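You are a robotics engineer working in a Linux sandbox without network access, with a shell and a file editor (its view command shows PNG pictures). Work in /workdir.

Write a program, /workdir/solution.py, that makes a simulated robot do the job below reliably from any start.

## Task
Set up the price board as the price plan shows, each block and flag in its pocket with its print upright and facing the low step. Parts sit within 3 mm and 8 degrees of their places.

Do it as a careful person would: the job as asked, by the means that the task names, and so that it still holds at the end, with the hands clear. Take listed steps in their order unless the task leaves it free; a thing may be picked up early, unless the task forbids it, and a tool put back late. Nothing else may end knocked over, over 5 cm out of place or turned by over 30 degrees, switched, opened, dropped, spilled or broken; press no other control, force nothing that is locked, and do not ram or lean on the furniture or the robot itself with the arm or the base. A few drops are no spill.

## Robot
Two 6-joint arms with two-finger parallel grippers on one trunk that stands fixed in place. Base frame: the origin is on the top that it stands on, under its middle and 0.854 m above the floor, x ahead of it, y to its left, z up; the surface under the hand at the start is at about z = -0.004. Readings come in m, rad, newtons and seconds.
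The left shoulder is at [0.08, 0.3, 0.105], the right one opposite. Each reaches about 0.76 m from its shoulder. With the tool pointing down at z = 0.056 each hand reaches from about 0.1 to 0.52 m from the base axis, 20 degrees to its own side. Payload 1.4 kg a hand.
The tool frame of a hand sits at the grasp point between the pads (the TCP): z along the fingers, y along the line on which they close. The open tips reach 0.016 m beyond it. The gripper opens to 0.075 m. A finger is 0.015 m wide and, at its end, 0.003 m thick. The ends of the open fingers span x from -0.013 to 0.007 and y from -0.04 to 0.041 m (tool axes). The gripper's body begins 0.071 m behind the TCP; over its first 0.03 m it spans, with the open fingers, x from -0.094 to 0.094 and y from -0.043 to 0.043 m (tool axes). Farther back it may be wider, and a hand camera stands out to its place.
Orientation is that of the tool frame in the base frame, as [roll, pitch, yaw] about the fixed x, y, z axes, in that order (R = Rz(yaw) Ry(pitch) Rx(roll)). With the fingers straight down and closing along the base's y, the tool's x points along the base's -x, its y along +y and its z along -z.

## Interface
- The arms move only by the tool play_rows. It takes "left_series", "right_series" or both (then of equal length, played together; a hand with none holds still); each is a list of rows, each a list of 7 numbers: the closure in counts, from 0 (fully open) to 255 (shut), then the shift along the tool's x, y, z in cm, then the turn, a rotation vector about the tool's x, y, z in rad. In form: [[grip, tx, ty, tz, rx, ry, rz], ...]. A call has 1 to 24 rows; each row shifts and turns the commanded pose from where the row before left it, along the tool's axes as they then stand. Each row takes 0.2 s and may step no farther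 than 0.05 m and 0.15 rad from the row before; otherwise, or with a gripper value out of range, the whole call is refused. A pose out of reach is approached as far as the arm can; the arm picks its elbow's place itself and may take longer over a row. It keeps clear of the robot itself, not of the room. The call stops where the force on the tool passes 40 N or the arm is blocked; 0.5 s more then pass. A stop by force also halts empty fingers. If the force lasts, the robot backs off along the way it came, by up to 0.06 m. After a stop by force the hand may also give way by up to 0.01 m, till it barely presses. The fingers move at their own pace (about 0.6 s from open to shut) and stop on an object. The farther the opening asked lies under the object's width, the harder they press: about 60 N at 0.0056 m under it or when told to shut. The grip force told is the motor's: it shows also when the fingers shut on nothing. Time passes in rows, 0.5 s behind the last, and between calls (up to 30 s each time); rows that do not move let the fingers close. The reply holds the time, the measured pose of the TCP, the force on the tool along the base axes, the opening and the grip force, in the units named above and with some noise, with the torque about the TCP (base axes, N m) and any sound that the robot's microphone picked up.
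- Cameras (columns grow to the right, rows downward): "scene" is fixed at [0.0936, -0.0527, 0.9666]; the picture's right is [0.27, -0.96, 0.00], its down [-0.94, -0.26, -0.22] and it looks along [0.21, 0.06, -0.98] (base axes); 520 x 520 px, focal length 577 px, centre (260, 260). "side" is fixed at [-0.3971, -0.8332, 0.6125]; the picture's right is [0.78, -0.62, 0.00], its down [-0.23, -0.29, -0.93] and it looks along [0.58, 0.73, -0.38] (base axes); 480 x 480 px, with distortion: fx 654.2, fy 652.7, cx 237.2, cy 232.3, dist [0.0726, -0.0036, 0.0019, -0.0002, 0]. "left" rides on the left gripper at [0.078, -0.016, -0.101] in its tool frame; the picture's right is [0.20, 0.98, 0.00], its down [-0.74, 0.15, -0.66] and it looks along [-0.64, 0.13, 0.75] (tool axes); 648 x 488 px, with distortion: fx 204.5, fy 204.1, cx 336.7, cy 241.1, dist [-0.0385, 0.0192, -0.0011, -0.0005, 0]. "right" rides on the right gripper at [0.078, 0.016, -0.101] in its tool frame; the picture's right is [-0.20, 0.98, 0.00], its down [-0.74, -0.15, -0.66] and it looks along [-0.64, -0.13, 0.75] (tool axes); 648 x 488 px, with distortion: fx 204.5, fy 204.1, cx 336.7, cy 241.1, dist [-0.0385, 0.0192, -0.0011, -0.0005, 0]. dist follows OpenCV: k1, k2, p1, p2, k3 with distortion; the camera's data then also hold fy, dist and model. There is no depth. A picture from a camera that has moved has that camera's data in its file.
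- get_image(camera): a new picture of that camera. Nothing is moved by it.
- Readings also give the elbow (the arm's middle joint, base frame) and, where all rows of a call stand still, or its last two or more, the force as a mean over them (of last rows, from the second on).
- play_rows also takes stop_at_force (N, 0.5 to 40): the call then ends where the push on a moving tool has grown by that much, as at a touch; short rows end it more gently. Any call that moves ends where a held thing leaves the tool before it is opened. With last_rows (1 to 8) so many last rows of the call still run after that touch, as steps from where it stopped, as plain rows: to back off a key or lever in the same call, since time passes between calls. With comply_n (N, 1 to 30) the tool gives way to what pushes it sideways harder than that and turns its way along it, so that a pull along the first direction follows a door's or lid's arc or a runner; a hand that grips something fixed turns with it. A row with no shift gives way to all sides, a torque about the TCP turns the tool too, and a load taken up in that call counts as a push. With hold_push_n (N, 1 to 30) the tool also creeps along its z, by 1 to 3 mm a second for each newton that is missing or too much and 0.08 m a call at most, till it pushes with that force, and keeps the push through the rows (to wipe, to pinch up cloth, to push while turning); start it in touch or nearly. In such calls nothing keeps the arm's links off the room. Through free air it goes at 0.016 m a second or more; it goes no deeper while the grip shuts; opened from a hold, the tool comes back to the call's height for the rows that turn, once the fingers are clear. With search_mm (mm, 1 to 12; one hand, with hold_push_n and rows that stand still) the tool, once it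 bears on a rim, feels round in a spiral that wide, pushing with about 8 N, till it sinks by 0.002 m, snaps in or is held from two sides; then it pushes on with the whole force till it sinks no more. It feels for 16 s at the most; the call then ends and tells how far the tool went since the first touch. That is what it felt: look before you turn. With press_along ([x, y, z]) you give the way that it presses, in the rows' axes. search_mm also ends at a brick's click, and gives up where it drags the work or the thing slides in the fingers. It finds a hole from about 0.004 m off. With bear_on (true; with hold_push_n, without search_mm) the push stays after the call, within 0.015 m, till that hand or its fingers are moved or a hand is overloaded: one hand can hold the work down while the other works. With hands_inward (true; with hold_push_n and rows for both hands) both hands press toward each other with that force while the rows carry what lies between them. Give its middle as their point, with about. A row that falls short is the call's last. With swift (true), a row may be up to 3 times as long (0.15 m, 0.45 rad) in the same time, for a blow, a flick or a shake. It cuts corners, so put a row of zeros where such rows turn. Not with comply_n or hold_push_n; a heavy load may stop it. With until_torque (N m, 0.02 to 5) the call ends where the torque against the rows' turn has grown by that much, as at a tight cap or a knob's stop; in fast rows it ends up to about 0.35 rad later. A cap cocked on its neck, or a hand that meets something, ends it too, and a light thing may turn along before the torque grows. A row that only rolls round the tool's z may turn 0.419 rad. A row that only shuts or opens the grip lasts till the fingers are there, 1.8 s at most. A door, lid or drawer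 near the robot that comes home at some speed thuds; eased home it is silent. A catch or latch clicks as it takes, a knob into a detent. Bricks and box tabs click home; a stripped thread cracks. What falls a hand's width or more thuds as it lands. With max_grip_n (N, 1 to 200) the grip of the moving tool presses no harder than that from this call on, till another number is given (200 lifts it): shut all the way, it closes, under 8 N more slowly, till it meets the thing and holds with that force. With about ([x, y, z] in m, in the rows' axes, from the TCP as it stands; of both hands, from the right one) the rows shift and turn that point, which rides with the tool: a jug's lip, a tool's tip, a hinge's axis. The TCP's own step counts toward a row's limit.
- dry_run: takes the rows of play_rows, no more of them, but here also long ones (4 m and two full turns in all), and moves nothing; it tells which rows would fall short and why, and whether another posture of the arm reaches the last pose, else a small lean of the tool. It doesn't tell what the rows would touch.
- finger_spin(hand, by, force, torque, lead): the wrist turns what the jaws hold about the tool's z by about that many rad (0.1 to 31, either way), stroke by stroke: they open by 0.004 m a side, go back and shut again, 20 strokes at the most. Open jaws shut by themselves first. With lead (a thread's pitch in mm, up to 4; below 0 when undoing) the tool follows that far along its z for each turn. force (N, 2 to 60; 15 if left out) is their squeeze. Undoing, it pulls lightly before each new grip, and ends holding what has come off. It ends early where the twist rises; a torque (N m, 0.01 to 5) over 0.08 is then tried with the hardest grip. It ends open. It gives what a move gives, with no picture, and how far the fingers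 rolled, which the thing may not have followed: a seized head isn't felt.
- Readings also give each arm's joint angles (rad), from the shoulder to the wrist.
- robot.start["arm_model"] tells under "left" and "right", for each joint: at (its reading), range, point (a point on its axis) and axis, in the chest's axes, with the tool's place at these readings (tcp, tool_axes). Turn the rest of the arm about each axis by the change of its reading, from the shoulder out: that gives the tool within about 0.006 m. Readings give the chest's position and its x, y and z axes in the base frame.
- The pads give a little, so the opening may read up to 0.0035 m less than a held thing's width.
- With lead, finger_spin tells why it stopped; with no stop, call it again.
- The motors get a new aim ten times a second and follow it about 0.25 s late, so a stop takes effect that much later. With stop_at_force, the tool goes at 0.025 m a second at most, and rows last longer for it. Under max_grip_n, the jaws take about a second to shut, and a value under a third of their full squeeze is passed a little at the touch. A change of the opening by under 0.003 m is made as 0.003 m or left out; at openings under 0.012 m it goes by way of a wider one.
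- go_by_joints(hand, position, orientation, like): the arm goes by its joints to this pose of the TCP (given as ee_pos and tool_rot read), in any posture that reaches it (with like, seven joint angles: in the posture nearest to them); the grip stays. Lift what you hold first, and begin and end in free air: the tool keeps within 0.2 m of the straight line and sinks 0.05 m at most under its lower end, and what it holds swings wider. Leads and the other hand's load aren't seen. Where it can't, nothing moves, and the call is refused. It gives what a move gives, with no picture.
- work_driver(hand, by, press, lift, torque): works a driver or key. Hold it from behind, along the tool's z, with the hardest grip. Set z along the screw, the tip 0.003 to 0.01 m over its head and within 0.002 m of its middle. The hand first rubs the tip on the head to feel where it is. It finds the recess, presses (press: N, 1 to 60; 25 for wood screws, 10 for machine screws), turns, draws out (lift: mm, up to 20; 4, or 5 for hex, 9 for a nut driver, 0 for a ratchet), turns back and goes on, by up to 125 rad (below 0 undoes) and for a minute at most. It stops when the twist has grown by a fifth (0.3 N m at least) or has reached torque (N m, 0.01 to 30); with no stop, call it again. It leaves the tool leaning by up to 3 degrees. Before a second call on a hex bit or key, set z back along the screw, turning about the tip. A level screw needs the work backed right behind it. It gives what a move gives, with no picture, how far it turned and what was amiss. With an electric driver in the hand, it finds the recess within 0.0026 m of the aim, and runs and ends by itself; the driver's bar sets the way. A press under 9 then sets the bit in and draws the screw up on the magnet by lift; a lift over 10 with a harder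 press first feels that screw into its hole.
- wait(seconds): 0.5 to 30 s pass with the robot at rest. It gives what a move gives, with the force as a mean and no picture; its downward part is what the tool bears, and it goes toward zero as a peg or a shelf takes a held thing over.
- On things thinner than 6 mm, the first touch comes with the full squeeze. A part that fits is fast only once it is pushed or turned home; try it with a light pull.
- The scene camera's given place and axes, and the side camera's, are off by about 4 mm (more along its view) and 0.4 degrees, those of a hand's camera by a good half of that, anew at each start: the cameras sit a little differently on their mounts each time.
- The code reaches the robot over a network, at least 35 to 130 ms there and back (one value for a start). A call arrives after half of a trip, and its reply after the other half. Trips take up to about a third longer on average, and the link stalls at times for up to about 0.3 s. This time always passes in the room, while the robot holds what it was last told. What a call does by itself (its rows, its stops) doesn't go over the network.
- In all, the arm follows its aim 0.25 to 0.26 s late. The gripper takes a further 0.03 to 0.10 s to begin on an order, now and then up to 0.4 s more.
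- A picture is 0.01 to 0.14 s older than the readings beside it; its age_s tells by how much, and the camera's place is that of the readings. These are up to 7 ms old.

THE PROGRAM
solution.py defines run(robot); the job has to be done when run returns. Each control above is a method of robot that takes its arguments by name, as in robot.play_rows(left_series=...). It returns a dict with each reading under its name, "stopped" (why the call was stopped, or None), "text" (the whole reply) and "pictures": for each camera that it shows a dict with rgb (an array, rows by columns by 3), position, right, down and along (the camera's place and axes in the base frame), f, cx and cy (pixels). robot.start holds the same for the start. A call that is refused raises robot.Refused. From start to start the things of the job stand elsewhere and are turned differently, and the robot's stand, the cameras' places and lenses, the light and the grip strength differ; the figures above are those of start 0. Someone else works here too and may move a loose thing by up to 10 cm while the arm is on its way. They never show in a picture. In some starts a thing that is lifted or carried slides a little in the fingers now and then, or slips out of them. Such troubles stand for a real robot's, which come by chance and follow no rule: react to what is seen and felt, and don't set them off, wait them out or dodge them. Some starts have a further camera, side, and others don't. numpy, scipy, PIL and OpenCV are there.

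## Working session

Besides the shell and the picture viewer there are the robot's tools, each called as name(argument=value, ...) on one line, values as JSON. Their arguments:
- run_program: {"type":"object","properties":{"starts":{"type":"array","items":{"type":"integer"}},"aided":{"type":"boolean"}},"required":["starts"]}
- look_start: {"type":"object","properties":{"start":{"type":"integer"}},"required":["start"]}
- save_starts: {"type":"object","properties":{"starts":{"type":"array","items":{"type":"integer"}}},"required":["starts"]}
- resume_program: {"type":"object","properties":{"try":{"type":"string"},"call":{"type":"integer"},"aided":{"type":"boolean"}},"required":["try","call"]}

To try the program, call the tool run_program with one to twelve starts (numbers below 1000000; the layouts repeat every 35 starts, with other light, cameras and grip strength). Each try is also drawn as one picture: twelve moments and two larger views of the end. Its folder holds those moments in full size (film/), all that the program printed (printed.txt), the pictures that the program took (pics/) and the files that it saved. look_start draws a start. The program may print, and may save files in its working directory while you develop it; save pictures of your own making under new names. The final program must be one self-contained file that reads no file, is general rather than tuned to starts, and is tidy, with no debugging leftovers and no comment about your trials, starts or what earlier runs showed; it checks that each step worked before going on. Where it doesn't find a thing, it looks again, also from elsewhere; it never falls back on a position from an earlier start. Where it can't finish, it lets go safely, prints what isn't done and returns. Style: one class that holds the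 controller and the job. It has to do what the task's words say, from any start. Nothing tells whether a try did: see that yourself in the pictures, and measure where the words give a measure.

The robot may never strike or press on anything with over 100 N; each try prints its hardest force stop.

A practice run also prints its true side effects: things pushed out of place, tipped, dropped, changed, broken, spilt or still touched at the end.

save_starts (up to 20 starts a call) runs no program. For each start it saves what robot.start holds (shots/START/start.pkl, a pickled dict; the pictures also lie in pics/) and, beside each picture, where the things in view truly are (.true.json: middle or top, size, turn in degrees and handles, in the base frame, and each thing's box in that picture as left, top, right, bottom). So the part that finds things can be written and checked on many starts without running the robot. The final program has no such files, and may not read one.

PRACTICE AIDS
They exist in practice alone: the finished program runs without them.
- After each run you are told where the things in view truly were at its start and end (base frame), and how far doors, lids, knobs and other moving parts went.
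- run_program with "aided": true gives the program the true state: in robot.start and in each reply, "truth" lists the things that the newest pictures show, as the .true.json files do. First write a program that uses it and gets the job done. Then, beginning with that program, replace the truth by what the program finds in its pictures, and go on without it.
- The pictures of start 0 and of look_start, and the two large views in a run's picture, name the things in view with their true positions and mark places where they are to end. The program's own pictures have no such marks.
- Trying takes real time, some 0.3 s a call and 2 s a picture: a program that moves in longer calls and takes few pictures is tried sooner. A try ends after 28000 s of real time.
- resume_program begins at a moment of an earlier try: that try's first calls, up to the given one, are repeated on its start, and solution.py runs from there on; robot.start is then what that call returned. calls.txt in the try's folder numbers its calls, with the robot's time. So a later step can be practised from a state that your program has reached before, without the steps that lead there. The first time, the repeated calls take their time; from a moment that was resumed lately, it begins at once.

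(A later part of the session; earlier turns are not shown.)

```bash
cd /workdir && ls && cat build.sh && wc -l src/* && ls exp runs tmp | head -100
```

```text
__pycache__
build.sh
exp
pics
runs
shots
solution.py
src
start0
tmp
#!/bin/bash
# usage: build.sh [exp file]  -> dev build ; no arg -> final build
cd /workdir
if [ -n "$1" ]; then cat src/[a-x]_*.py src/z_dev.py $1 | sed 's/print("miss"/note("miss"/' > solution.py; else cat src/[a-y]_*.py > solution.py; fi
python3 -m py_compile solution.py && wc -l solution.py
   21 src/a_head.py
   45 src/b_const.py
  360 src/c_geom.py
  477 src/d_see.py
  151 src/e_move.py
   63 src/f_plan.py
  129 src/g_handle.py
  165 src/h_job.py
    4 src/y_run.py
   69 src/z_dev.py
 1484 total
exp:
e1.py
full.py

runs:
003_start27
004_start0
005_start11
005_start19
005_start27
005_start3
006_start0
006b

tmp:
ba0.py
ba1.pkl
ba1.py
ba2.pkl
ba2.py
ba3.py
ba4.py
fing.py
fing2.py
geo.py
lib.py
m0.png
m1.png
mont.py
reach.py
s0.png
sol.py
t_all.py
t_cat.py
t_col.py
t_col2.py
t_loc.py
t_loc2.py
t_m.py
t_map.py
t_plan.py
t_plan2.py
t_planner.py
t_print.py
t_prof.py
t_scale.py
t_scene.py
t_tray.py
t_tray2.py
t_tray3.py
t_zoom.py
v.py
xbase.py
```

```bash
cd /workdir && cat src/a_head.py src/b_const.py src/c_geom.py
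```

```text
"""Sets up the price board as the price plan shows.

Lengths are in mm and angles in degrees. The world frame lies in the middle of the tray's floor:
x to the right, y away from the robot, z up. A part's frame has x along its print, its printed
front toward -y and its top toward +z. Poses are 4 x 4 matrices.

Each picture is placed in the world by fitting the edges of the tray and the board to it.
That tells where a hand truly is, whatever its motors read. Parts, loose or held, are fitted
the same way and told apart by comparing their print with the plan's.
"""
import itertools
from types import SimpleNamespace as Record

import cv2
import numpy as np
from numpy.linalg import inv, norm
from scipy.sparse.csgraph import shortest_path
from scipy.spatial import ConvexHull
from scipy.spatial.distance import cdist
from scipy.spatial.transform import Rotation

# The tray, the board and the parts.
TRAY = np.array([500.0, 330.0])
TRAY_RIM, TABLE = 4.5, -6.0  # heights over the tray's floor
TRAY_HEIGHT = 6.0  # of its floor in the base frame, roughly
BOARD = np.array([212.0, 176.0])
STEPS = [(-64, 48, 18), (-16, 48, 26), (32, 48, 34), (72, 32, 42)]  # middle, depth, height
POCKETS = ([("name", -66, step) for step in (2, 1, 0)]  # kind, x, step; in the order of work
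           + [("number", x, step) for x in (18, 50, 82) for step in (2, 1, 0)]
           + [("flag", x, 3) for x in (-50, 50)])
POCKET_PLAY = 1.6
POCKET_DEPTH = {"number": 8.0, "name": 8.0, "flag": 12.0}
PLACE_TOLERANCE, TURN_TOLERANCE = 3.0, 7.0
SIZES = {"number": (22, 26, 26), "name": (60, 26, 26), "flag": (40, 12, 38)}
# Where a plan's tile is printed on its part: middle, upward direction and width.
PRINTS = {"number": [((0, 0, 13), (0, 1, 0), 18.9), ((0, -13, 3.8), (0, 0, 1), 14.6)],
          "name": [((0, 0, 13), (0, 1, 0), 57.6), ((0, -13, 4.2), (0, 0, 1), 55.0)],
          "flag": [((0, -6, 6.3), (0, 0, 1), 43.0)]}
PLAN_FOOT, PLAN_LEAN = 178.0, 26.0  # the plan leans back from behind the tray
# Kept clear beside the tray, by middle and size: the scale's pan and front, and the goods.
KEEP_OUT = [((-420, 195, 50), (320, 290, 106)), ((-420, 15, 38), (320, 80, 84)),
            ((420, 0, 5), (320, 400, 24))]

# Colours: hue, its spread, least and most saturation, least brightness.
COLOURS = {
    "any": (0, 360, -1.0, 2.0, 20), "green": (140, 35, 0.14, 1.0, 8),
    "wood": (24, 14, 0.2, 0.88, 15), "cream": (48, 19, 0.08, 0.6, 22),
    "blue": (217, 22, 0.5, 1.0, 20), "red": (359, 12, 0.6, 1.0, 25),
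    "orange": (23, 11, 0.81, 1.0, 35), "yellow": (50, 12, 0.66, 1.0, 35),
    "pink": (330, 20, 0.25, 1.0, 35)}
KINDS = {"blue": "name", "red": "name", "orange": "name", "yellow": "flag", "pink": "flag",
         "cream": "number"}

# The hand in the tool frame. For a finger, y counts outward from its pad.
FINGER_OUTLINE = np.array([(7, 21.2, -45), (7, 7.1, -11), (7, 2.5, 15.2), (7, 0, 15.2),
                           (-5.3, 0, 15.2), (-22, 0, -5), (-41, 1.7, -25)])
FINGER_SECTIONS = np.array([[(7, 0, 15.2), (7, 2.5, 15.2), (-5.3, 0, 15.2), (-5.3, 2.5, 15.2)],
                            [(7, 0, -11), (7, 7.1, -11), (-27.5, 0, -11), (-27.5, 5, -11)],
                            [(8, 3, -60), (8, 26, -60), (-88, 3, -60), (-88, 15, -60)]])
PINCH = 13.5  # how far beyond the TCP a block's middle is held
HAND_BALLS = np.array([(x, y, -80, 22) for x in (-78, -45, -12) for y in (-30, 0, 30)]
                      + [(-45, 0, z, 38) for z in (-115, -150, -185)] + [(35, 0, -118, 20)])
FULL_OPENING = 75.0

REST = np.array([233.0, 400.0, 150.0])  # where the left hand waits, in the base frame
LEVEL_SPREAD = (3, 3, 1e-3, 1e-3, 1e-3, 8)  # how far a fit may move a part that lies flat

def among(thing, things):
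    return any(thing is other for other in things)


def posed(axes, place=(0, 0, 0)):
    """The pose with these axes (columns) and this origin, or a stack of such poses."""
    pose = np.zeros(np.shape(axes)[:-2] + (4, 4))
    pose[..., :3, :3], pose[..., :3, 3], pose[..., 3, 3] = axes, place, 1
    return pose


def frame(place=(0, 0, 0), turn=(0, 0, 0)):
    """The pose with this origin and rotation vector."""
    return posed(Rotation.from_rotvec(turn, degrees=True).as_matrix(), place)


def moved(pose, points):
    return np.asarray(points, float) @ pose[:3, :3].T + pose[:3, 3]


def nudged(pose, change):
    """The pose shifted along the outer axes and turned about its own origin."""
    turn = frame(turn=change[..., 3:])[..., :3, :3]
    return posed(turn @ pose[..., :3, :3], pose[..., :3, 3] + change[..., :3])


def change_between(start, end):
    """The change by which nudged leads from one pose to the other."""
    turn = Rotation.from_matrix(end[:3, :3] @ start[:3, :3].T).as_rotvec(degrees=True)
    return np.r_[end[:3, 3] - start[:3, 3], turn]


def apart(start, end):
    """The distance and the angle between two poses."""
    change = change_between(start, end)
    return norm(change[:3]), norm(change[3:])


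def raised(pose, height):
    return frame((0, 0, height)) @ pose


def corners(pose, size):
    return moved(pose, np.array(list(itertools.product((-0.5, 0.5), repeat=3))) * size)


def foot(pose, size):
    """The height of a box's lowest corner."""
    return corners(pose, size)[:, 2].min()


def with_foot(pose, size, height):
    return raised(pose, height - foot(pose, size))


def levelled(pose):
    """The pose turned as little as possible to have one axis upright."""
    axis = pose[:3, np.abs(pose[2, :3]).argmax()]
    turn, _ = Rotation.align_vectors([(0, 0, np.sign(axis[2]))], [axis])
    return posed(turn.as_matrix() @ pose[:3, :3], pose[:3, 3])


def solid(points):
    """The planes that bound the convex hull of the points."""
    return np.unique(ConvexHull(points).equations.round(5), axis=0)


def box_solid(pose, size):
    return np.c_[np.r_[np.eye(3), -np.eye(3)], -np.r_[size, size] / 2] @ inv(pose)


def distance_to_box(points, pose, size):
    """Negative inside the box."""
    over = np.abs(moved(inv(pose), points)) - np.asarray(size) / 2
    return norm(np.maximum(over, 0), axis=-1) + np.minimum(over.max(-1), 0)


def hidden(points, eye, solids):
    """Which of the points lie behind one of the convex solids, seen from the eye."""
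    covered = np.zeros(len(points), bool)
    for planes in solids:
        rate = (points - eye) @ planes[:, :3].T + 1e-9
        crossing = -(planes[:, :3] @ eye + planes[:, 3]) / rate
        enter = np.where(rate < 0, crossing, 0).max(1)
        leave = np.where(rate > 0, crossing, 1).min(1)
        covered |= np.maximum(enter, 0) < np.minimum(leave, 0.997) - 0.002
    return covered


def pixels(view, points, camera=None):
    """Where points fall in a picture; camera stands in for the picture's own pose."""
    local = moved(inv(view.pose if camera is None else camera), points)
    depth = np.maximum(local[..., 2], 0.2 * norm(local, axis=-1) + 1e-6)
    x, y = local[..., 0] / depth, local[..., 1] / depth
    k1, k2, p1, p2, k3 = view.dist
    r2 = x * x + y * y
    gain = 1 + r2 * (k1 + r2 * (k2 + r2 * k3))
    bent = np.stack([x * gain + 2 * p1 * x * y + p2 * (r2 + 2 * x * x),
                     y * gain + p1 * (r2 + 2 * y * y) + 2 * p2 * x * y], -1)
    bent = np.where((r2 < 5)[..., None], bent, 2 * np.stack([x, y], -1))
    return bent * np.diag(view.lens)[:2] + view.lens[:2, 2]


def on_level(view, spots, height):
    """The points at this height that these pixels show."""
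    flat = cv2.undistortPoints(np.reshape(spots, (-1, 1, 2)).astype(float), view.lens, view.dist)[:, 0]
    rays = np.c_[flat, np.ones(len(flat))] @ view.pose[:3, :3].T
    return view.pose[:3, 3] + rays * (height - view.pose[2, 3]) / np.minimum(rays[:, 2:], -1e-3)


def in_picture(view, spots, margin=3):
    return ((spots > margin) & (spots < np.array(view.rgb.shape[1::-1]) - 1 - margin)).all(-1)


def sample(view, spots):
    """The colours at a two-dimensional array of pixels."""
    colours = cv2.remap(view.rgb, spots.astype(np.float32), None, cv2.INTER_CUBIC,
                        borderMode=cv2.BORDER_REPLICATE)
    return np.maximum(colours, 0)


def likeness(rgb, colour):
    """How well each pixel fits a named colour, from 0 to 1."""
    hue, spread, least, most, dimmest = COLOURS[colour]
    h, s, v = cv2.split(cv2.cvtColor(np.ascontiguousarray(rgb, np.float32), cv2.COLOR_RGB2HSV))
    off = np.abs((h - hue + 180) % 360 - 180)
    margins = [(spread - off) / 6, (s - least) / 0.08, (most + 0.04 - s) / 0.08, 2 * (v / dimmest - 1)]
    return np.clip(np.min(margins, 0) + 0.5, 0, 1)


def make_view(picture):
    """A picture without its colour cast, with its lens and its given pose in the base frame."""
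    rgb = picture["rgb"].astype(np.float32)
    some = rgb[::4, ::4].reshape(-1, 3)
    some = some[(some.min(1) > 50) & (some.max(1) < 245)]
    shades = some / some.mean(1, keepdims=True)
    cast = np.ones(3, np.float32)
    for width in (0.25, 0.15, 0.1):
        grey = shades[np.ptp(shades / cast, axis=1) < width]
        if len(grey) > 100:
            cast = np.median(grey, 0)
    axes = Rotation.from_matrix(np.array([picture[k] for k in ("right", "down", "along")]).T)
    lens = np.array([[picture["f"], 0, picture["cx"]],
                     [0, picture.get("fy", picture["f"]), picture["cy"]], [0, 0, 1.0]])
    given = posed(axes.as_matrix(), 1000 * np.asarray(picture["position"]))
    return Record(rgb=rgb / cast, lens=lens, dist=np.array(picture.get("dist", np.zeros(5)), float),
                  given=given, pose=given, solids=[], found=[])


def edge(start, end, inner, colour, beyond, pitch):
    """Points along a straight edge with the colour on the side of the point inner.

    beyond tells what is on its other side: a colour, "other", "maybe other", "darker" or "same".
    """
    start, end = np.asarray(start, float), np.asarray(end, float)
    length = norm(end - start)
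    along = (end - start) / length
    points = start + np.linspace(2, length - 2, max(int(length / pitch), 2))[:, None] * along
    return [(point, along, inner, colour, beyond) for point in points]


def box_edges(pose, size, eye, colour, beyond="other", pitch=2.0, creases=False):
    """The outline of a box as seen from the eye, and if asked the edges within it."""
    half = np.asarray(size) / 2
    local_eye = moved(inv(pose), eye)
    found = []
    for axis, side_a, side_b in itertools.product(range(3), (-1, 1), (-1, 1)):
        a, b = (axis + 1) % 3, (axis + 2) % 3
        faces = int(side_a * local_eye[a] > half[a]) + int(side_b * local_eye[b] > half[b])
        if faces == 1 or (faces == 2 and creases):
            ends = np.zeros((2, 3))
            ends[:, axis], ends[:, a], ends[:, b] = (-1, 1), side_a, side_b
            found += edge(*moved(pose, ends * half), pose[:3, 3], colour,
                          beyond if faces == 1 else "same", pitch)
    return found


def find_edges(view, camera, edges, solids, reach):
    """Seeks each edge point that is in sight up to reach pixels across its edge."""
    points, along, inner, colours, beyond = (np.array(column) for column in zip(*edges))
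    spots = pixels(view, points, camera)
    keep = in_picture(view, spots, 5) & ~hidden(points, camera[:3, 3], solids)
    if not keep.any():
        return None
    points, spots, colours, beyond = points[keep], spots[keep], colours[keep], beyond[keep]
    along = along[keep]
    normal = (pixels(view, points + along, camera) - spots)[:, ::-1] * (1, -1)
    scale = norm(normal, axis=1) + 1e-9
    normal /= scale[:, None]
    inward = pixels(view, points + 0.01 * (inner[keep] - points), camera) - spots
    normal *= -np.sign((normal * inward).sum(1, keepdims=True))

    pad = 4
    steps = np.arange(-int(2 * reach) - pad, int(2 * reach) + pad + 1) / 2
    lines = spots[:, None] + steps[None, :, None] * normal[:, None]
    sideways = (normal[:, ::-1] * (1, -1))[:, None]
    profile = sum(sample(view, lines + k * sideways) for k in (-1, 0, 1)) / 3
    slope = norm(np.gradient(cv2.GaussianBlur(profile, (5, 1), 1.0), axis=1), axis=2)
    near, far = profile[:, :-2 * pad], profile[:, 2 * pad:]
    before, peak, after = (slope[:, pad + k:len(steps) - pad + k] for k in (-1, 0, 1))
    score = np.zeros(peak.shape)
    for colour, other in set(zip(colours, beyond)):
        rows = (colours == colour) & (beyond == other)
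        if other == "darker":
            fits = np.clip(4 * (0.85 - far[rows].max(2) / (near[rows].max(2) + 1)), 0, 1)
        elif other in ("other", "maybe other"):
            fits = 1 - (1 if other == "other" else 0.8) * likeness(far[rows], colour)
        else:
            fits = likeness(far[rows], colour if other == "same" else other)
        score[rows] = likeness(near[rows], colour) * fits
    score *= (peak >= before) & (peak > after) & in_picture(view, lines[:, pad:-pad])
    score *= np.clip(peak / (1.5 + 0.04 * near.max(2)) - 0.3, 0, 1)
    best = np.argmax(score * np.exp(-0.7 * (steps[pad:-pad] / reach) ** 2), 1)
    at = np.arange(len(best)), best
    bend = np.minimum(before[at] - 2 * peak[at] + after[at], -1e-6)
    offset = steps[pad + best] + 0.25 * np.clip((before[at] - after[at]) / bend, -1, 1)
    length = np.minimum(scale, 1.2)
    return Record(points=points, normal=normal, weight=length * np.sqrt(score[at]) * (score[at] > 0.1),
                  spots=spots + offset[:, None] * normal, outline=length * (beyond != "same"))


def fit_edges(view, camera_at, model, spread, reaches):
    """Finds the six numbers for which a model's edges lie on those of the picture.

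    camera_at(numbers) is the camera's pose in the model's frame, and model(camera, reach) gives
    the edges and the solids that may hide them. The numbers are expected within spread of zero.
    Also returns the share of the outline in sight that was found, and its count of points.
    """
    numbers, prior = np.zeros(6), np.diag(1 / np.square(spread))
    for reach in reaches:
        camera = camera_at(numbers)
        found = find_edges(view, camera, *model(camera, reach), reach)
        if found is None:
            return numbers, 0.0, 0

        def misses(guess):
            return ((pixels(view, found.points, camera_at(guess)) - found.spots) * found.normal).sum(1)

        start, first = numbers, misses(numbers)
        slopes = np.stack([(misses(numbers + 0.01 * unit) - first) / 0.01 for unit in np.eye(6)], 1)
        for scale in np.geomspace(reach / 2, max(reach / 8, 0.35), 6):
            miss = first + slopes @ (numbers - start)
            weight = found.weight / (1 + (miss / scale) ** 2) ** 1.5 / max(scale, 0.7) ** 2
            weighted = slopes.T * weight
            numbers = numbers - np.linalg.solve(weighted @ slopes + prior, weighted @ miss + prior @ numbers)
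    match = (found.weight > 0) / (1 + misses(numbers) ** 4)
    return numbers, float(match @ found.outline / max(found.outline.sum(), 1)), np.count_nonzero(found.outline)


def ink_of(rgb, seen=True):
    """How far each pixel's brightness lies from that of the ground, as a share of it."""
    grey = rgb.mean(-1)
    return grey / (np.median(grey[seen]) + 1) - 1


def correlation(a, b):
    a, b = a - a.mean(), b - b.mean()
    return float((a * b).sum() / (norm(a) * norm(b) + 1e-9))


def blobs(mask, least_area):
    """The outlines of the patches of a mask, the largest first."""
    outlines, tree = cv2.findContours(mask.astype(np.uint8), cv2.RETR_CCOMP, cv2.CHAIN_APPROX_SIMPLE)
    outer = [line for k, line in enumerate(outlines) if tree[0, k, 3] < 0]
    return sorted((line for line in outer if cv2.contourArea(line) >= least_area),
                  key=cv2.contourArea, reverse=True)


def rectangle_pose(points, height):
    """The level pose of the smallest rectangle round the points, x along its long side."""
    middle, (a, b), angle = cv2.minAreaRect(points[:, :2].astype(np.float32))
    return frame((*middle, height), (0, 0, angle if a > b else angle + 90))


def arm_angles(arm, tools):
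    """The joint angles (rad) for a stack of tool poses in the base frame, and the wrist's axis."""
    wrist = tools[:, :3, 3] + tools[:, :3, :3] @ arm.wrist - arm.foot
    heading = np.arctan2(wrist[:, 1], wrist[:, 0])
    out = np.c_[np.cos(heading), np.sin(heading), 0 * heading]
    across = np.cross((0, 0, 1), out)
    sideways = (tools[:, :3, 2] * across).sum(1)
    link = tools[:, :3, 2] - across * sideways[:, None]
    link /= norm(link, axis=1, keepdims=True) + 1e-9
    axis = np.cross(link, across)
    upper, fore, short = arm.links
    joint = wrist - short * link
    ahead, up = (joint * out).sum(1) - arm.shoulder[0], joint[:, 2] - arm.shoulder[1]
    bend = np.arccos(np.clip((ahead ** 2 + up ** 2 - upper ** 2 - fore ** 2) / (2 * upper * fore), -1, 1))
    rise = np.arctan2(up, ahead) + np.arctan2(fore * np.sin(bend), upper + fore * np.cos(bend))
    pitch = np.arctan2((link * out).sum(1), -link[:, 2])
    roll = np.arctan2(-(tools[:, :3, 1] * axis).sum(1), -(tools[:, :3, 0] * axis).sum(1))
    angles = np.c_[heading, -rise, bend, rise - bend - pitch, np.arcsin(np.clip(sideways, -1, 1)), roll]
    return angles * arm.signs + arm.zeros, axis


def make_arm(start, name):
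    """An arm's measures, from the robot's description of it."""
    model, joints = start["arm_model"][name], [0, 1, 3, 4, 5, 6]
    points = 1000 * (np.array(model["point"])[joints] + start["chest position"])
    axes = np.array(model["axis"])[joints]
    tool = posed(np.transpose(model["tool_axes"]), 1000 * np.add(model["tcp"], start["chest position"]))
    wrist = points[5] + axes[5] * ((points[4] - points[5]) @ axes[5])
    shoulder = points[1] - points[0]
    arm = Record(foot=points[0], shoulder=(norm(shoulder[:2]), shoulder[2]),
                 links=norm(np.diff([*points[1:4], wrist], axis=0), axis=1),
                 wrist=moved(inv(tool), wrist), limits=np.array(model["range"])[joints],
                 signs=np.sign([axes[0, 2], 1, 1, 1, axes[4, 0], axes[5, 2]]), zeros=0)
    arm.zeros = np.array(model["at"])[joints] - arm_angles(arm, tool[None])[0][0]
    arm.limits[2, 0] = arm.zeros[2] + 0.25  # the elbow stays bent
    return arm


def quarter_turns():
    """The 24 poses into which a box can be turned by right angles, the unturned one first."""
    turns = Rotation.create_group("O")
    return posed(turns.as_matrix().round()[np.argsort(turns.magnitude(), kind="stable")])


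def grasp_choices(size):
    """Tool poses in a part's frame, with the width that each closes on and what it costs."""
    spins = frame(turn=np.outer(np.arange(0, 360, 5), (0, 1, 0)))
    sides = frame(turn=[(0, 0, 0), (0, 0, 180), (0, 0, 90), (0, 0, -90), (90, 0, 0), (-90, 0, 0)])
    turns = np.tile((sides[:, None] @ spins).reshape(-1, 4, 4), (2, 1, 1))
    shallow = np.repeat((0, 1), len(turns) // 2)
    surface = (np.divide(size, 2) / (np.abs(turns[:, :3, 2]) + 1e-9)).min(1)
    back = PINCH + np.maximum(surface - 13, 0) + 2.5 * shallow
    widths = np.abs(turns[:, :3, 1]) @ size
    return Record(tools=turns @ posed(np.tile(np.eye(3), (len(turns), 1, 1)), np.outer(back, (0, 0, -1))),
                  widths=widths, costs=0.1 * shallow + 0.02 * np.maximum(widths - 30, 0))


def finger_points():
    """Points on the outer face and the edges of a finger."""
    shares = np.linspace(0, 1, 4)[:, None, None]
    sections = np.concatenate([a + shares * (b - a) for a, b in zip(FINGER_SECTIONS, FINGER_SECTIONS[1:])])
    face = sections[:, 1] + shares * (sections[:, 3] - sections[:, 1])
    return np.unique(np.r_[face.reshape(-1, 3), sections[:, 2]], axis=0)


def drift_terms(poses):
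    """How twelve errors of an arm's stand and tool show at each pose, and a key to its nearness."""
    axes, places = poses[:, :3, :3], poses[:, :3, 3]
    terms = np.zeros((len(poses), 6, 12))
    terms[:, :, :6] = np.diag([6, 6, 6, 1, 1, 1])
    terms[:, :3, 3:6] = np.radians(np.cross(places[:, None], np.eye(3)))
    terms[:, :3, 6:9], terms[:, 3:, 9:] = 8 * axes, 3 * axes
    return terms, np.c_[places / 200, axes.reshape(-1, 9) / 1.5]


def nearness(keys, others):
    distance = np.sqrt(3) * cdist(keys, others)
    return (1 + distance) * np.exp(-distance)


TURNS = quarter_turns()
SPINS = frame(turn=np.outer(range(0, 360, 45), (0, 0, 1)))
LATTICE = np.array(list(itertools.product(np.linspace(-0.5, 0.5, 5), repeat=3)))
GRASPS = {kind: grasp_choices(size) for kind, size in SIZES.items()}
FINGER_POINTS = finger_points()
```

```bash
cd /workdir && cat src/d_see.py
```

```text
class PriceBoardJob:
    """The controller of both arms and the job."""

    def __init__(self, robot):
        self.robot = robot
        self.reading = robot.start
        self.base = np.eye(4)  # the robot's base frame in the world
        self.scene_camera = None
        self.board = None
        self.pockets = []
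        self.labels = []  # the distinct tiles of the plan
        self.parts = []
        self.hands = [self.make_hand("left", 1), self.make_hand("right", -1)]

    def make_hand(self, name, side):
        hand = Record(name=name, side=side, arm=make_arm(self.reading, name), opening=FULL_OPENING,
                      part=None, hold=None, sightings=[], drift=None, mount_shifts=[], parked=False)
        hand.aim = self.motor_pose(hand)
        hand.view = make_view(self.reading["pictures"][name])
        hand.mount = hand.given_mount = inv(hand.aim) @ hand.view.given
        self.fit_mount(hand, hand.view)
        return hand

    # ---- What is where ----

    def step_boxes(self, board):
        return [(board @ frame((0, y, top / 2)), (BOARD[0], depth, top)) for y, depth, top in STEPS]

    def standing(self, but=None):
        """The parts that no hand holds."""
        held = [hand.part for hand in self.hands] + [but]
        return [part for part in self.parts if not among(part, held)]

    def solids(self, view, but=None):
        """All that may hide something in a picture."""
        boxes = self.step_boxes(self.board) + [(p.pose, p.size) for p in self.parts if p is not but]
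        boxes.append((frame(KEEP_OUT[0][0]), KEEP_OUT[0][1]))
        return view.solids + [box_solid(*box) for box in boxes]

    def hand_solids(self, hand, tool):
        """The fingers and the gripper's body, a little enlarged."""
        sections = FINGER_SECTIONS + (0, self.width(hand) / 2, 0)
        pieces = [sections[k:k + 2].reshape(-1, 1, 3) * (1, side, 1) + corners(np.eye(4), (3, grow, 3))
                  + (0, side * 0.8, 0) for side in (-1, 1) for k, grow in ((0, 1.0), (1, 4.0))]
        return ([solid(piece.reshape(-1, 3)) @ inv(tool) for piece in pieces]
                + [box_solid(tool @ frame((-42, 0, -150)), (104, 130, 184))])

    def ground(self, place):
        """The height of the table, tray or step at a place."""
        x, y, _ = moved(inv(self.board), place)
        for middle, depth, top in STEPS:
            if abs(x) <= BOARD[0] / 2 and abs(y - middle) <= depth / 2:
                return top
        return 0.0 if (np.abs(place[:2]) < TRAY / 2).all() else TABLE

    def seat(self, pocket):
        """The pose of a part that sits in the pocket."""
        y, _, top = STEPS[pocket.step]
        return self.board @ frame((pocket.x, y, top - POCKET_DEPTH[pocket.kind] + SIZES[pocket.kind][2] / 2))

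    def sits_in(self, part, pocket):
        change = change_between(self.seat(pocket), part.pose)
        return (part.label is pocket.label and norm(change[:3]) < PLACE_TOLERANCE
                and norm(change[3:]) < TURN_TOLERANCE)

    def open_pockets(self):
        return [pocket for pocket in self.pockets
                if not any(self.sits_in(part, pocket) for part in self.standing())]

    def loose_parts(self):
        return [part for part in self.standing()
                if not any(self.sits_in(part, pocket) for pocket in self.pockets)]

    # ---- Placing pictures in the world ----

    def tray_edges(self, eye, fine):
        found = []
        for axis, side in itertools.product((0, 1), (-1, 1)):
            ends = np.full((2, 3), TRAY_RIM)
            ends[:, axis], ends[:, 1 - axis] = side * TRAY[axis] / 2, np.array([-0.5, 0.5]) * TRAY[1 - axis]
            if side * eye[axis] < TRAY[axis] / 2 or not fine:
                found += edge(*ends, np.array([0, 0, TRAY_RIM]), "green", "other", 6)
        return found

    def board_edges(self, board, eye, fine):
        """The board's outline, and for a fine fit the pockets' rims that hide their walls."""
        eye = moved(inv(board), eye)
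        found = [(point, along, *rest) for box in self.step_boxes(np.eye(4))
                 for point, along, *rest in box_edges(*box, eye, "wood", "other" if fine else "green", 4)
                 if (np.abs(point[:2]) > BOARD / 2 - 0.1).any() and abs(along[2]) < 0.5]
        for kind, x, step in POCKETS if fine else ():
            half = np.diag(np.add(SIZES[kind], POCKET_PLAY) / 2)
            for axis, side in itertools.product((0, 1), (-1, 1)):
                middle = (x, STEPS[step][0], STEPS[step][2]) + side * half[axis]
                if side * (eye - middle)[axis] > 0:
                    found += edge(middle - half[1 - axis], middle + half[1 - axis],
                                  middle + side * half[axis], "wood", "darker", 3)
        return [(moved(board, point), board[:3, :3] @ along, moved(board, inner), *rest)
                for point, along, inner, *rest in found]

    def landmarks(self, view, camera, reach):
        """The edges by which a picture is placed, and what may hide them."""
        eye, fine = camera[:3, 3], reach < 8
        edges = self.tray_edges(eye, fine) + self.board_edges(self.board, eye, fine)
        for part in self.standing():
            if reach < 16 and norm(part.pose[:3, 3] - eye) < 300:
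                edges += box_edges(part.pose, part.size, eye, part.colour, "maybe other", 6)
        return edges, self.solids(view)

    def picture(self, camera):
        return make_view(self.robot.get_image(camera=camera)["pictures"][camera])

    def find_tray(self, view):
        """Sets the world frame on the tray that the scene camera shows."""
        green = cv2.medianBlur((likeness(view.rgb, "green") > 0.5).astype(np.uint8), 5)
        for outline in blobs(green, 3000):
            tray = rectangle_pose(on_level(view, outline, TRAY_HEIGHT), TRAY_HEIGHT)
            if tray[0, 1] < 0:
                tray = tray @ frame(turn=(0, 0, 180))
            change, share, _ = fit_edges(
                view, lambda c: inv(nudged(tray, c)) @ view.given,
                lambda camera, _: (self.tray_edges(camera[:3, 3], False), []),
                (20, 20, 6, 0.1, 0.1, 5), (12, 8, 8))
            if share > 0.3:
                self.base = inv(nudged(tray, change))
                self.scene_camera = view.pose = self.base @ view.given
                return True
        return False

    def fit_board(self, view, board, reaches):
        """The board's pose on the tray near a guess, and how well it fits."""
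        def model(camera, reach):
            others = view.solids + [box_solid(part.pose, part.size) for part in self.parts]
            return (self.board_edges(np.eye(4), camera[:3, 3], reach < 8),
                    [box_solid(*box) for box in self.step_boxes(np.eye(4))] + [s @ board for s in others])

        change, share, count = fit_edges(view, lambda c: inv(nudged(board, c)) @ view.pose, model,
                                         (10, 10, 1e-4, 1e-4, 1e-4, 5), reaches)
        return nudged(board, change), share, count

    def find_board(self, view):
        fits = []
        wood = (likeness(view.rgb, "wood") > 0.5) & self.tray_mask(view, 0)
        for outline in blobs(cv2.medianBlur(wood.astype(np.uint8), 3), 1500):
            guess = rectangle_pose(on_level(view, outline, STEPS[1][2]), 0)
            fits += [self.fit_board(view, guess @ frame(turn=(0, 0, turn)), (8, 4, 2, 2)) for turn in (0, 180)]
        board, share, _ = max(fits, key=lambda fit: fit[1], default=(None, 0, 0))
        if share > 0.4:
            self.board = board
        return share > 0.4

    def tray_mask(self, view, margin):
        """The pixels that show the tray, seen from not too flat an angle."""
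        rows, columns = view.rgb.shape[:2]
        grid = np.stack(np.meshgrid(np.arange(0, columns, 4), np.arange(0, rows, 4)), -1) + 1.5
        points, eye = on_level(view, grid, 20), view.pose[:3, 3]
        inside = (np.abs(points[:, :2]) < TRAY / 2 + margin).all(1) & (points[:, 1] < PLAN_FOOT)
        inside &= norm(points - eye, axis=1) < 2.2 * (eye[2] - 20)
        return np.kron(inside.reshape(grid.shape[:2]), np.ones((4, 4), bool))[:rows, :columns]

    def fit_mount(self, hand, view):
        """Learns where a hand's camera truly sits from the outline of the open fingers."""
        edges = []
        for side in (-1, 1):
            line = (FINGER_OUTLINE + (0, self.width(hand) / 2, 0)) * (1, side, 1)
            core = np.array([3, side * (self.width(hand) / 2 + 3), -10])
            for start, end in zip(line, line[1:]):
                edges += edge(start, end, start + end - core, "any", "darker", 1.5)
        change, share, _ = fit_edges(view, lambda c: nudged(hand.given_mount, c), lambda *_: (edges, []),
                                     (3, 3, 3, 0.01, 0.01, 0.01), (10, 5, 3, 2))
        if share > 0.7:
            hand.mount_shifts.append(change[:3])
            hand.mount = frame(np.median(hand.mount_shifts, 0)) @ hand.given_mount

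    def locate(self, hand, view):
        """Places a hand's picture in the world and learns the hand's true pose from it."""
        guess = self.tool(hand)
        own = self.hand_solids(hand, np.eye(4))

        def model(camera, reach):
            self.set_view(hand, view, camera, own)
            return self.landmarks(view, camera, reach)

        wide = (8, 8, 8, 3, 3, 3), (28, 14, 7, 4, 2)
        searches = [(guess, (4, 4, 4, 1.5, 1.5, 1.5), (10, 5, 3, 2)), (guess, *wide)]
        searches += [(nudged(guess, 3 * side * unit), *wide) for unit in np.eye(6)[3:] for side in (-1, 1)]
        tool, best = guess, 0.4
        for k, (start, spread, reaches) in enumerate(searches):
            change, share, count = fit_edges(view, lambda c: nudged(start, c) @ hand.mount, model, spread, reaches)
            if share > best and count > 60:
                tool, best = nudged(start, change), share
            if best > 0.72 - 0.06 * k and tool is not guess:
                break
        view.share, view.count = best, count
        self.set_view(hand, view, tool @ hand.mount, own)
        if tool is not guess:
            self.learn_drift(hand, tool)
        return tool is not guess

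    def set_view(self, hand, view, camera, own_solids):
        view.pose, view.tool = camera, camera @ inv(hand.mount)
        view.solids = [planes @ inv(view.tool) for planes in own_solids]
        if hand.part:
            hand.part.pose = view.tool @ hand.hold

    # ---- Reading the plan ----

    def read_plan(self, view):
        """Reads which tile belongs in which pocket; tells whether all of the plan was in sight."""
        up, across = np.mgrid[340:-30:-1.0, -300:300:1.0]
        sheet = frame((0, PLAN_FOOT, 0), (90 - PLAN_LEAN, 0, 0))
        spots = pixels(view, moved(sheet, np.stack([across, up, 0 * up], -1)))
        flat = sample(view, spots) * in_picture(view, spots, 0)[..., None].astype(np.float32)
        tiles = {kind: [] for kind in SIZES}
        for colour, kind in KINDS.items():
            found = self.find_tiles(flat, colour)
            tiles[kind] += found if kind == "number" else found[:1]
        if any(len(tiles[kind]) != sum(pocket[0] == kind for pocket in POCKETS) for kind in tiles):
            return False
        numbers = sorted(tiles["number"], key=lambda tile: tile.x)
        columns = [tiles["name"], numbers[:3], numbers[3:6], numbers[6:]]
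        ordered = [tile for column in columns for tile in sorted(column, key=lambda tile: tile.y)]
        ordered += sorted(tiles["flag"], key=lambda tile: tile.x)
        self.labels, self.pockets = [], []
        for tile, (kind, x, step) in zip(ordered, POCKETS):
            label = next((known for known in self.labels if known.colour == tile.colour
                          and self.match(known.ink, tile.ink, 2) > 0.93), tile)
            if label is tile:
                self.labels.append(tile)
            self.pockets.append(Record(kind=kind, x=x, step=step, label=label, tries=0))
        return True

    def find_tiles(self, flat, colour):
        """The printed rectangles of one colour on the plan's brown ground, with their print."""
        smooth = cv2.GaussianBlur(flat, (0, 0), 1)
        brown = likeness(smooth, "wood") > 0.3
        brown &= smooth.max(2) < 1.35 * np.median(np.append(smooth.max(2)[brown], 0))
        mask = (likeness(smooth, colour) > 0.5) & ~brown
        if colour == "cream":
            mask = smooth.min(2) > 0.55 * cv2.dilate(smooth.min(2), np.ones((21, 21)))
        tiles = []
        for outline in blobs(mask, 600):
            box = cv2.minAreaRect(outline)
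            (x, y), (a, b), _ = box
            ring = cv2.polylines(np.zeros(mask.shape, np.uint8),
                                 [cv2.boxPoints((box[0], (a + 12, b + 12), box[2])).astype(np.int32)], True, 3)
            filled = cv2.contourArea(cv2.convexHull(outline)) / (a * b)
            if not (min(a, b) > 24 and 1100 < a * b < 6000 and filled > 0.87 and brown[ring > 0].mean() > 0.3):
                continue
            quad = np.array(sorted(cv2.boxPoints(box), key=lambda p: np.arctan2(p[1] - y, p[0] - x)))
            wide = 2 * SIZES[KINDS[colour]][0]
            high = 2 * round(wide / 2 * norm(quad[3] - quad[0]) / norm(quad[1] - quad[0]))
            square = np.float32([(0, 0), (wide, 0), (wide, high), (0, high)]) - 0.5
            tile = cv2.warpPerspective(flat, cv2.getPerspectiveTransform(quad, square), (wide, high))
            ink = np.pad(ink_of(tile[4:-4, 4:-4]), 4)
            if ink.std() > 0.05 and (likeness(tile, colour) > 0.3).mean() > 0.35:
                tiles.append(Record(colour=colour, x=x, y=y, ink=ink))
        return tiles

    @staticmethod
    def match(ink, other, blur):
        """The best correlation of two prints under small shifts."""
        ink, other = (cv2.GaussianBlur(image, (0, 0), blur) for image in (ink, other))
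        room = cv2.copyMakeBorder(ink, 8, 8, 4, 4, cv2.BORDER_REPLICATE)
        return float(cv2.matchTemplate(room, other[:len(room)], cv2.TM_CCOEFF_NORMED).max())

    # ---- Finding and recognising parts ----

    def fit_part(self, view, part, guess, spread, reaches, axes=np.eye(4)):
        """A part's pose near a guess, the share of its outline found, and the length in sight.

        The spread counts along the given axes.
        """
        others = [planes @ guess for planes in self.solids(view, but=part)]
        local = inv(axes) @ guess

        def model(camera, reach):
            creases = reach < 3 and norm(camera[:3, 3]) < 300
            return box_edges(np.eye(4), part.size, camera[:3, 3], part.colour, "maybe other", 1.5, creases), others

        change, share, count = fit_edges(view, lambda c: inv(axes @ nudged(local, c)) @ view.pose,
                                         model, spread, reaches)
        return axes @ nudged(local, change), share, 1.5 * count

    def scale_at(self, view, place):
        """Pixels per mm."""
        return view.lens[0, 0] / norm(place - view.pose[:3, 3])

    def print_votes(self, view, part, pose, labels, solids):
        """How strongly a picture speaks for each label if the part has this pose."""
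        votes, eye = np.zeros(len(labels)), view.pose[:3, 3]
        for middle, up, width in PRINTS[part.kind]:
            face = pose @ posed(np.array([(1, 0, 0), up, np.cross((1, 0, 0), up)]).T, middle)
            facing = face[:3, 2] @ (eye - face[:3, 3]) / norm(eye - face[:3, 3])
            if facing < 0.2:
                continue
            wide = min(width, part.size[0] - 3) / 2
            high = min(part.size @ up / 2 - np.dot(middle, up) - 1.5, 11 if part.kind == "number" else 7)
            y, x = np.mgrid[high:-high - 0.1:-1.0, -wide:wide + 0.1:1.0]
            points = moved(face, np.stack([x, y, 0 * x], -1))
            spots = pixels(view, points)
            seen = in_picture(view, spots) & ~hidden(points.reshape(-1, 3), eye, solids).reshape(x.shape)
            if seen.mean() < 0.5:
                continue
            ink = cv2.GaussianBlur(ink_of(sample(view, spots), seen), (0, 0), 0.6)[seen]
            scale = min(self.scale_at(view, face[:3, 3]), 1.3)
            for k, label in enumerate(labels):
                rows, columns = label.ink.shape
                best = 0
                for dx, dy in itertools.product((-0.7, 0, 0.7), repeat=2):
                    at = np.stack([x + dx, dy - y], -1) * columns / width + (columns / 2 - 0.5, rows / 2 - 0.5)
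                    wanted = cv2.remap(label.ink, at.astype(np.float32), None, cv2.INTER_LINEAR)
                    best = max(best, correlation(ink, wanted[seen]))
                votes[k] += facing * seen.mean() * scale ** 2 * ((best * min(ink.std() / 0.12, 1)) ** 2 - 0.25)
        return votes

    def read_print(self, view, part):
        """Adds what a picture shows to the votes on a part's label and on how it is turned."""
        labels = [label for label in self.labels if label.colour == part.colour]
        turns = [turn for turn in TURNS if np.abs(np.abs(turn[:3, :3]) @ part.size - part.size).max() <= 4]
        box = part.pose @ inv(part.turn)
        probes = np.r_[corners(box, part.size), corners(box, part.size / 2)]
        solids = [s for s in self.solids(view, but=part) if hidden(probes, view.pose[:3, 3], [s]).any()]
        part.votes = part.votes + np.array([self.print_votes(view, part, box @ turn, labels, solids + view.solids)
                                            for turn in turns])
        squareness = np.array([np.trace((inv(self.board) @ box @ turn)[:3, :3]) for turn in turns])
        ranking = part.votes + 0.01 * squareness[:, None]
        turn, label = np.unravel_index(ranking.argmax(), ranking.shape)
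        part.turn, part.label = turns[turn], labels[label]
        part.pose = with_foot(box @ part.turn, part.size, foot(part.pose, part.size))
        part.certainty = np.diff(np.sort(ranking, None)[-2:])[0]

    def resting(self, pose, size):
        """The pose lowered or raised so that the box stands on what is under its middle."""
        return with_foot(pose, size, self.ground(pose[:3, 3]))

    def settled(self, part):
        """A part's pose, laid flat on the ground or on a pocket's floor if it is nearly so."""
        level = levelled(part.pose)
        seats = [seat for seat in map(self.seat, self.pockets) if norm((seat - level)[:2, 3]) < 4]
        choices = [self.resting(level, part.size)] + [raised(level, (seat - level)[2, 3]) for seat in seats]
        return next((pose for pose in choices if np.all(np.less(apart(pose, part.pose), (4, 7)))), part.pose)

    def outline_guesses(self, view, mask, outline, size):
        """Poses of a resting box whose outline suits a patch of colour, the best first."""
        middle = outline.reshape(-1, 2).mean(0)
        place = on_level(view, middle, 13)[0]
        for _ in range(2):
            place = on_level(view, middle, self.ground(place) + 13)[0]
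        pad = int(norm(size) * self.scale_at(view, place)) + 6
        left, top, wide, high = cv2.boundingRect(outline)
        patch = np.pad(mask.astype(np.float32), pad)[top:top + high + 2 * pad, left:left + wide + 2 * pad]
        guesses = []
        for tip, yaw in itertools.product(((0, 0, 0), (90, 0, 0), (0, 90, 0)), range(0, 180, 15)):
            pose = self.resting(frame(place, (0, 0, yaw)) @ frame(turn=tip), size)
            hull = cv2.convexHull((pixels(view, corners(pose, size)) - pixels(view, pose[:3, 3]) + pad).astype(np.float32))
            shape = cv2.fillConvexPoly(np.zeros((2 * pad + 1,) * 2, np.float32), hull.round().astype(np.int32), 1)
            ring = cv2.dilate(shape, np.ones((5, 5))) - shape
            _, score, _, at = cv2.minMaxLoc(cv2.matchTemplate(patch, shape / shape.sum() - 0.5 * ring / max(ring.sum(), 1), cv2.TM_CCORR))
            pose[:3, 3] = on_level(view, np.add(at, (left, top)), pose[2, 3])[0]
            guesses.append((score, self.resting(pose, size)))
        return [pose for score, pose in sorted(guesses, key=lambda guess: -guess[0]) if score > 0.4]

    def coverage(self, view, part, colours):
        """The share of a part that is in sight, and the share of that which shows these colours."""
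        points = moved(part.pose, 0.8 * LATTICE * part.size)
        spots = pixels(view, points)
        seen = in_picture(view, spots) & ~hidden(points, view.pose[:3, 3], self.solids(view, but=part))
        shown = np.max([likeness(sample(view, spots[None]), colour)[0] for colour in colours], 0) > 0.3
        return seen.mean(), (shown & seen).sum() / max(seen.sum(), 1)

    def refit(self, view, part):
        """Fits a part where it is thought to be, tilting it only if need be; gives the share found."""
        reach = 1 + 3 * self.scale_at(view, part.pose[:3, 3])
        pose, share, length = self.fit_part(view, part, self.settled(part), LEVEL_SPREAD, (reach, 3, 2))
        if length < 50:
            return 0.0
        if share < 0.8 and reach > 3.5:
            free, better, _ = self.fit_part(view, part, part.pose, (4, 4, 3, 10, 10, 10), (3 * reach, 2 * reach, reach, 3, 2))
            if better > max(share + 0.15, 0.7):
                pose, share = free, better
        if share > 0.55:
            part.pose = pose
            view.found.append(part)
        return share

    def review(self, view):
        """Brings the known parts in a picture up to date and forgets those that are gone."""
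        for part in self.standing():
            close = self.scale_at(view, part.pose[:3, 3]) > 0.75
            seen, present = self.coverage(view, part, [part.colour])
            if seen < 0.5:
                continue
            if present < 0.25 and (close or self.coverage(view, part, ["green"])[1] > 0.5):
                self.forget(part)
            elif close:
                share = self.refit(view, part)
                if share < 0.3 and seen > 0.9:
                    self.forget(part)
                elif share > 0.55 and part.certainty < 0.6:
                    self.read_print(view, part)

    def forget(self, part):
        self.parts = [other for other in self.parts if other is not part]

    def discover(self, view, colour, margin=0):
        """Adds the parts of a colour that a picture shows and that are not known yet."""
        kind = KINDS[colour]
        size = np.array(SIZES[kind], float)
        mask = np.uint8((likeness(view.rgb, colour) > 0.5) & (view.rgb.max(2) > 40) & self.tray_mask(view, margin))
        scale = view.lens[0, 0] / view.pose[2, 3]
        mask = cv2.morphologyEx(cv2.medianBlur(mask, 3), cv2.MORPH_CLOSE, np.ones((2 * int(2 * scale) + 3,) * 2))

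        def erase(known):
            hull = cv2.convexHull(pixels(view, corners(known.pose, known.size + 4)).astype(np.float32))
            cv2.fillConvexPoly(mask, hull.round().astype(np.int32), 0)

        for known in self.parts:
            erase(known)
        waiting = blobs(mask, 200 * scale ** 2)
        while waiting:
            outline = waiting.pop(0)
            part = Record(kind=kind, colour=colour, size=size, turn=np.eye(4), votes=0, label=None,
                          certainty=0, examined=False)
            fits = [self.fit_part(view, part, guess, LEVEL_SPREAD, (5 * scale + 1, 3, 2))
                    for guess in self.outline_guesses(view, mask, outline, size)[:6]]
            if not fits:
                continue
            part.pose = max(fits, key=lambda fit: fit[1])[0]
            part.share = self.refit(view, part)
            enough = 0.85 if self.ground(part.pose[:3, 3]) < 0 else 0.65
            if part.share > enough and self.coverage(view, part, [colour])[1] > 0.45:
                self.read_print(view, part)
                self.refit(view, part)
                self.parts.append(part)
                erase(part)
                waiting = blobs(mask, 200 * scale ** 2)

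    def track_board(self, view):
        """Follows the board, and what stands on it, if a picture shows it well."""
        board, share, count = self.fit_board(view, self.board, (3, 2))
        if share * count > 100:
            for part in self.standing():
                if self.ground(part.pose[:3, 3]) > 0:
                    part.pose = board @ inv(self.board) @ part.pose
            self.board = board

    def fit_hold(self, hand, view):
        """Finds how the held part lies in the fingers."""
        part, fits = hand.part, []
        for spread, reaches in (((1.5, 0.4, 1.5, 0.3, 3, 0.3), (5, 3, 2)), ((6, 0.4, 6, 0.3, 15, 0.3), (20, 12, 6, 3, 2))):
            fits.append(self.fit_part(view, part, view.tool @ hand.hold, spread, reaches, view.tool))
            if fits[-1][1] > 0.8:
                break
        pose, view.hold_share, _ = max(fits, key=lambda fit: fit[1])
        if view.hold_share > 0.5:
            part.pose, hand.hold = pose, inv(view.tool) @ pose

    def survey(self, view, margin=0):
        self.review(view)
        for colour in KINDS:
            self.discover(view, colour, margin)

    def look(self, hand, margin=0):
        """Takes a hand's picture and learns from it where the hand and the things are."""
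        view = self.picture(hand.name)
        if not hand.part and len(hand.mount_shifts) < 7:
            self.fit_mount(hand, view)
        view.placed = self.locate(hand, view)
        if hand.part:
            self.fit_hold(hand, view)
        if view.placed:
            self.track_board(view)
            if self.labels:
                self.survey(view, margin)
        return view
```

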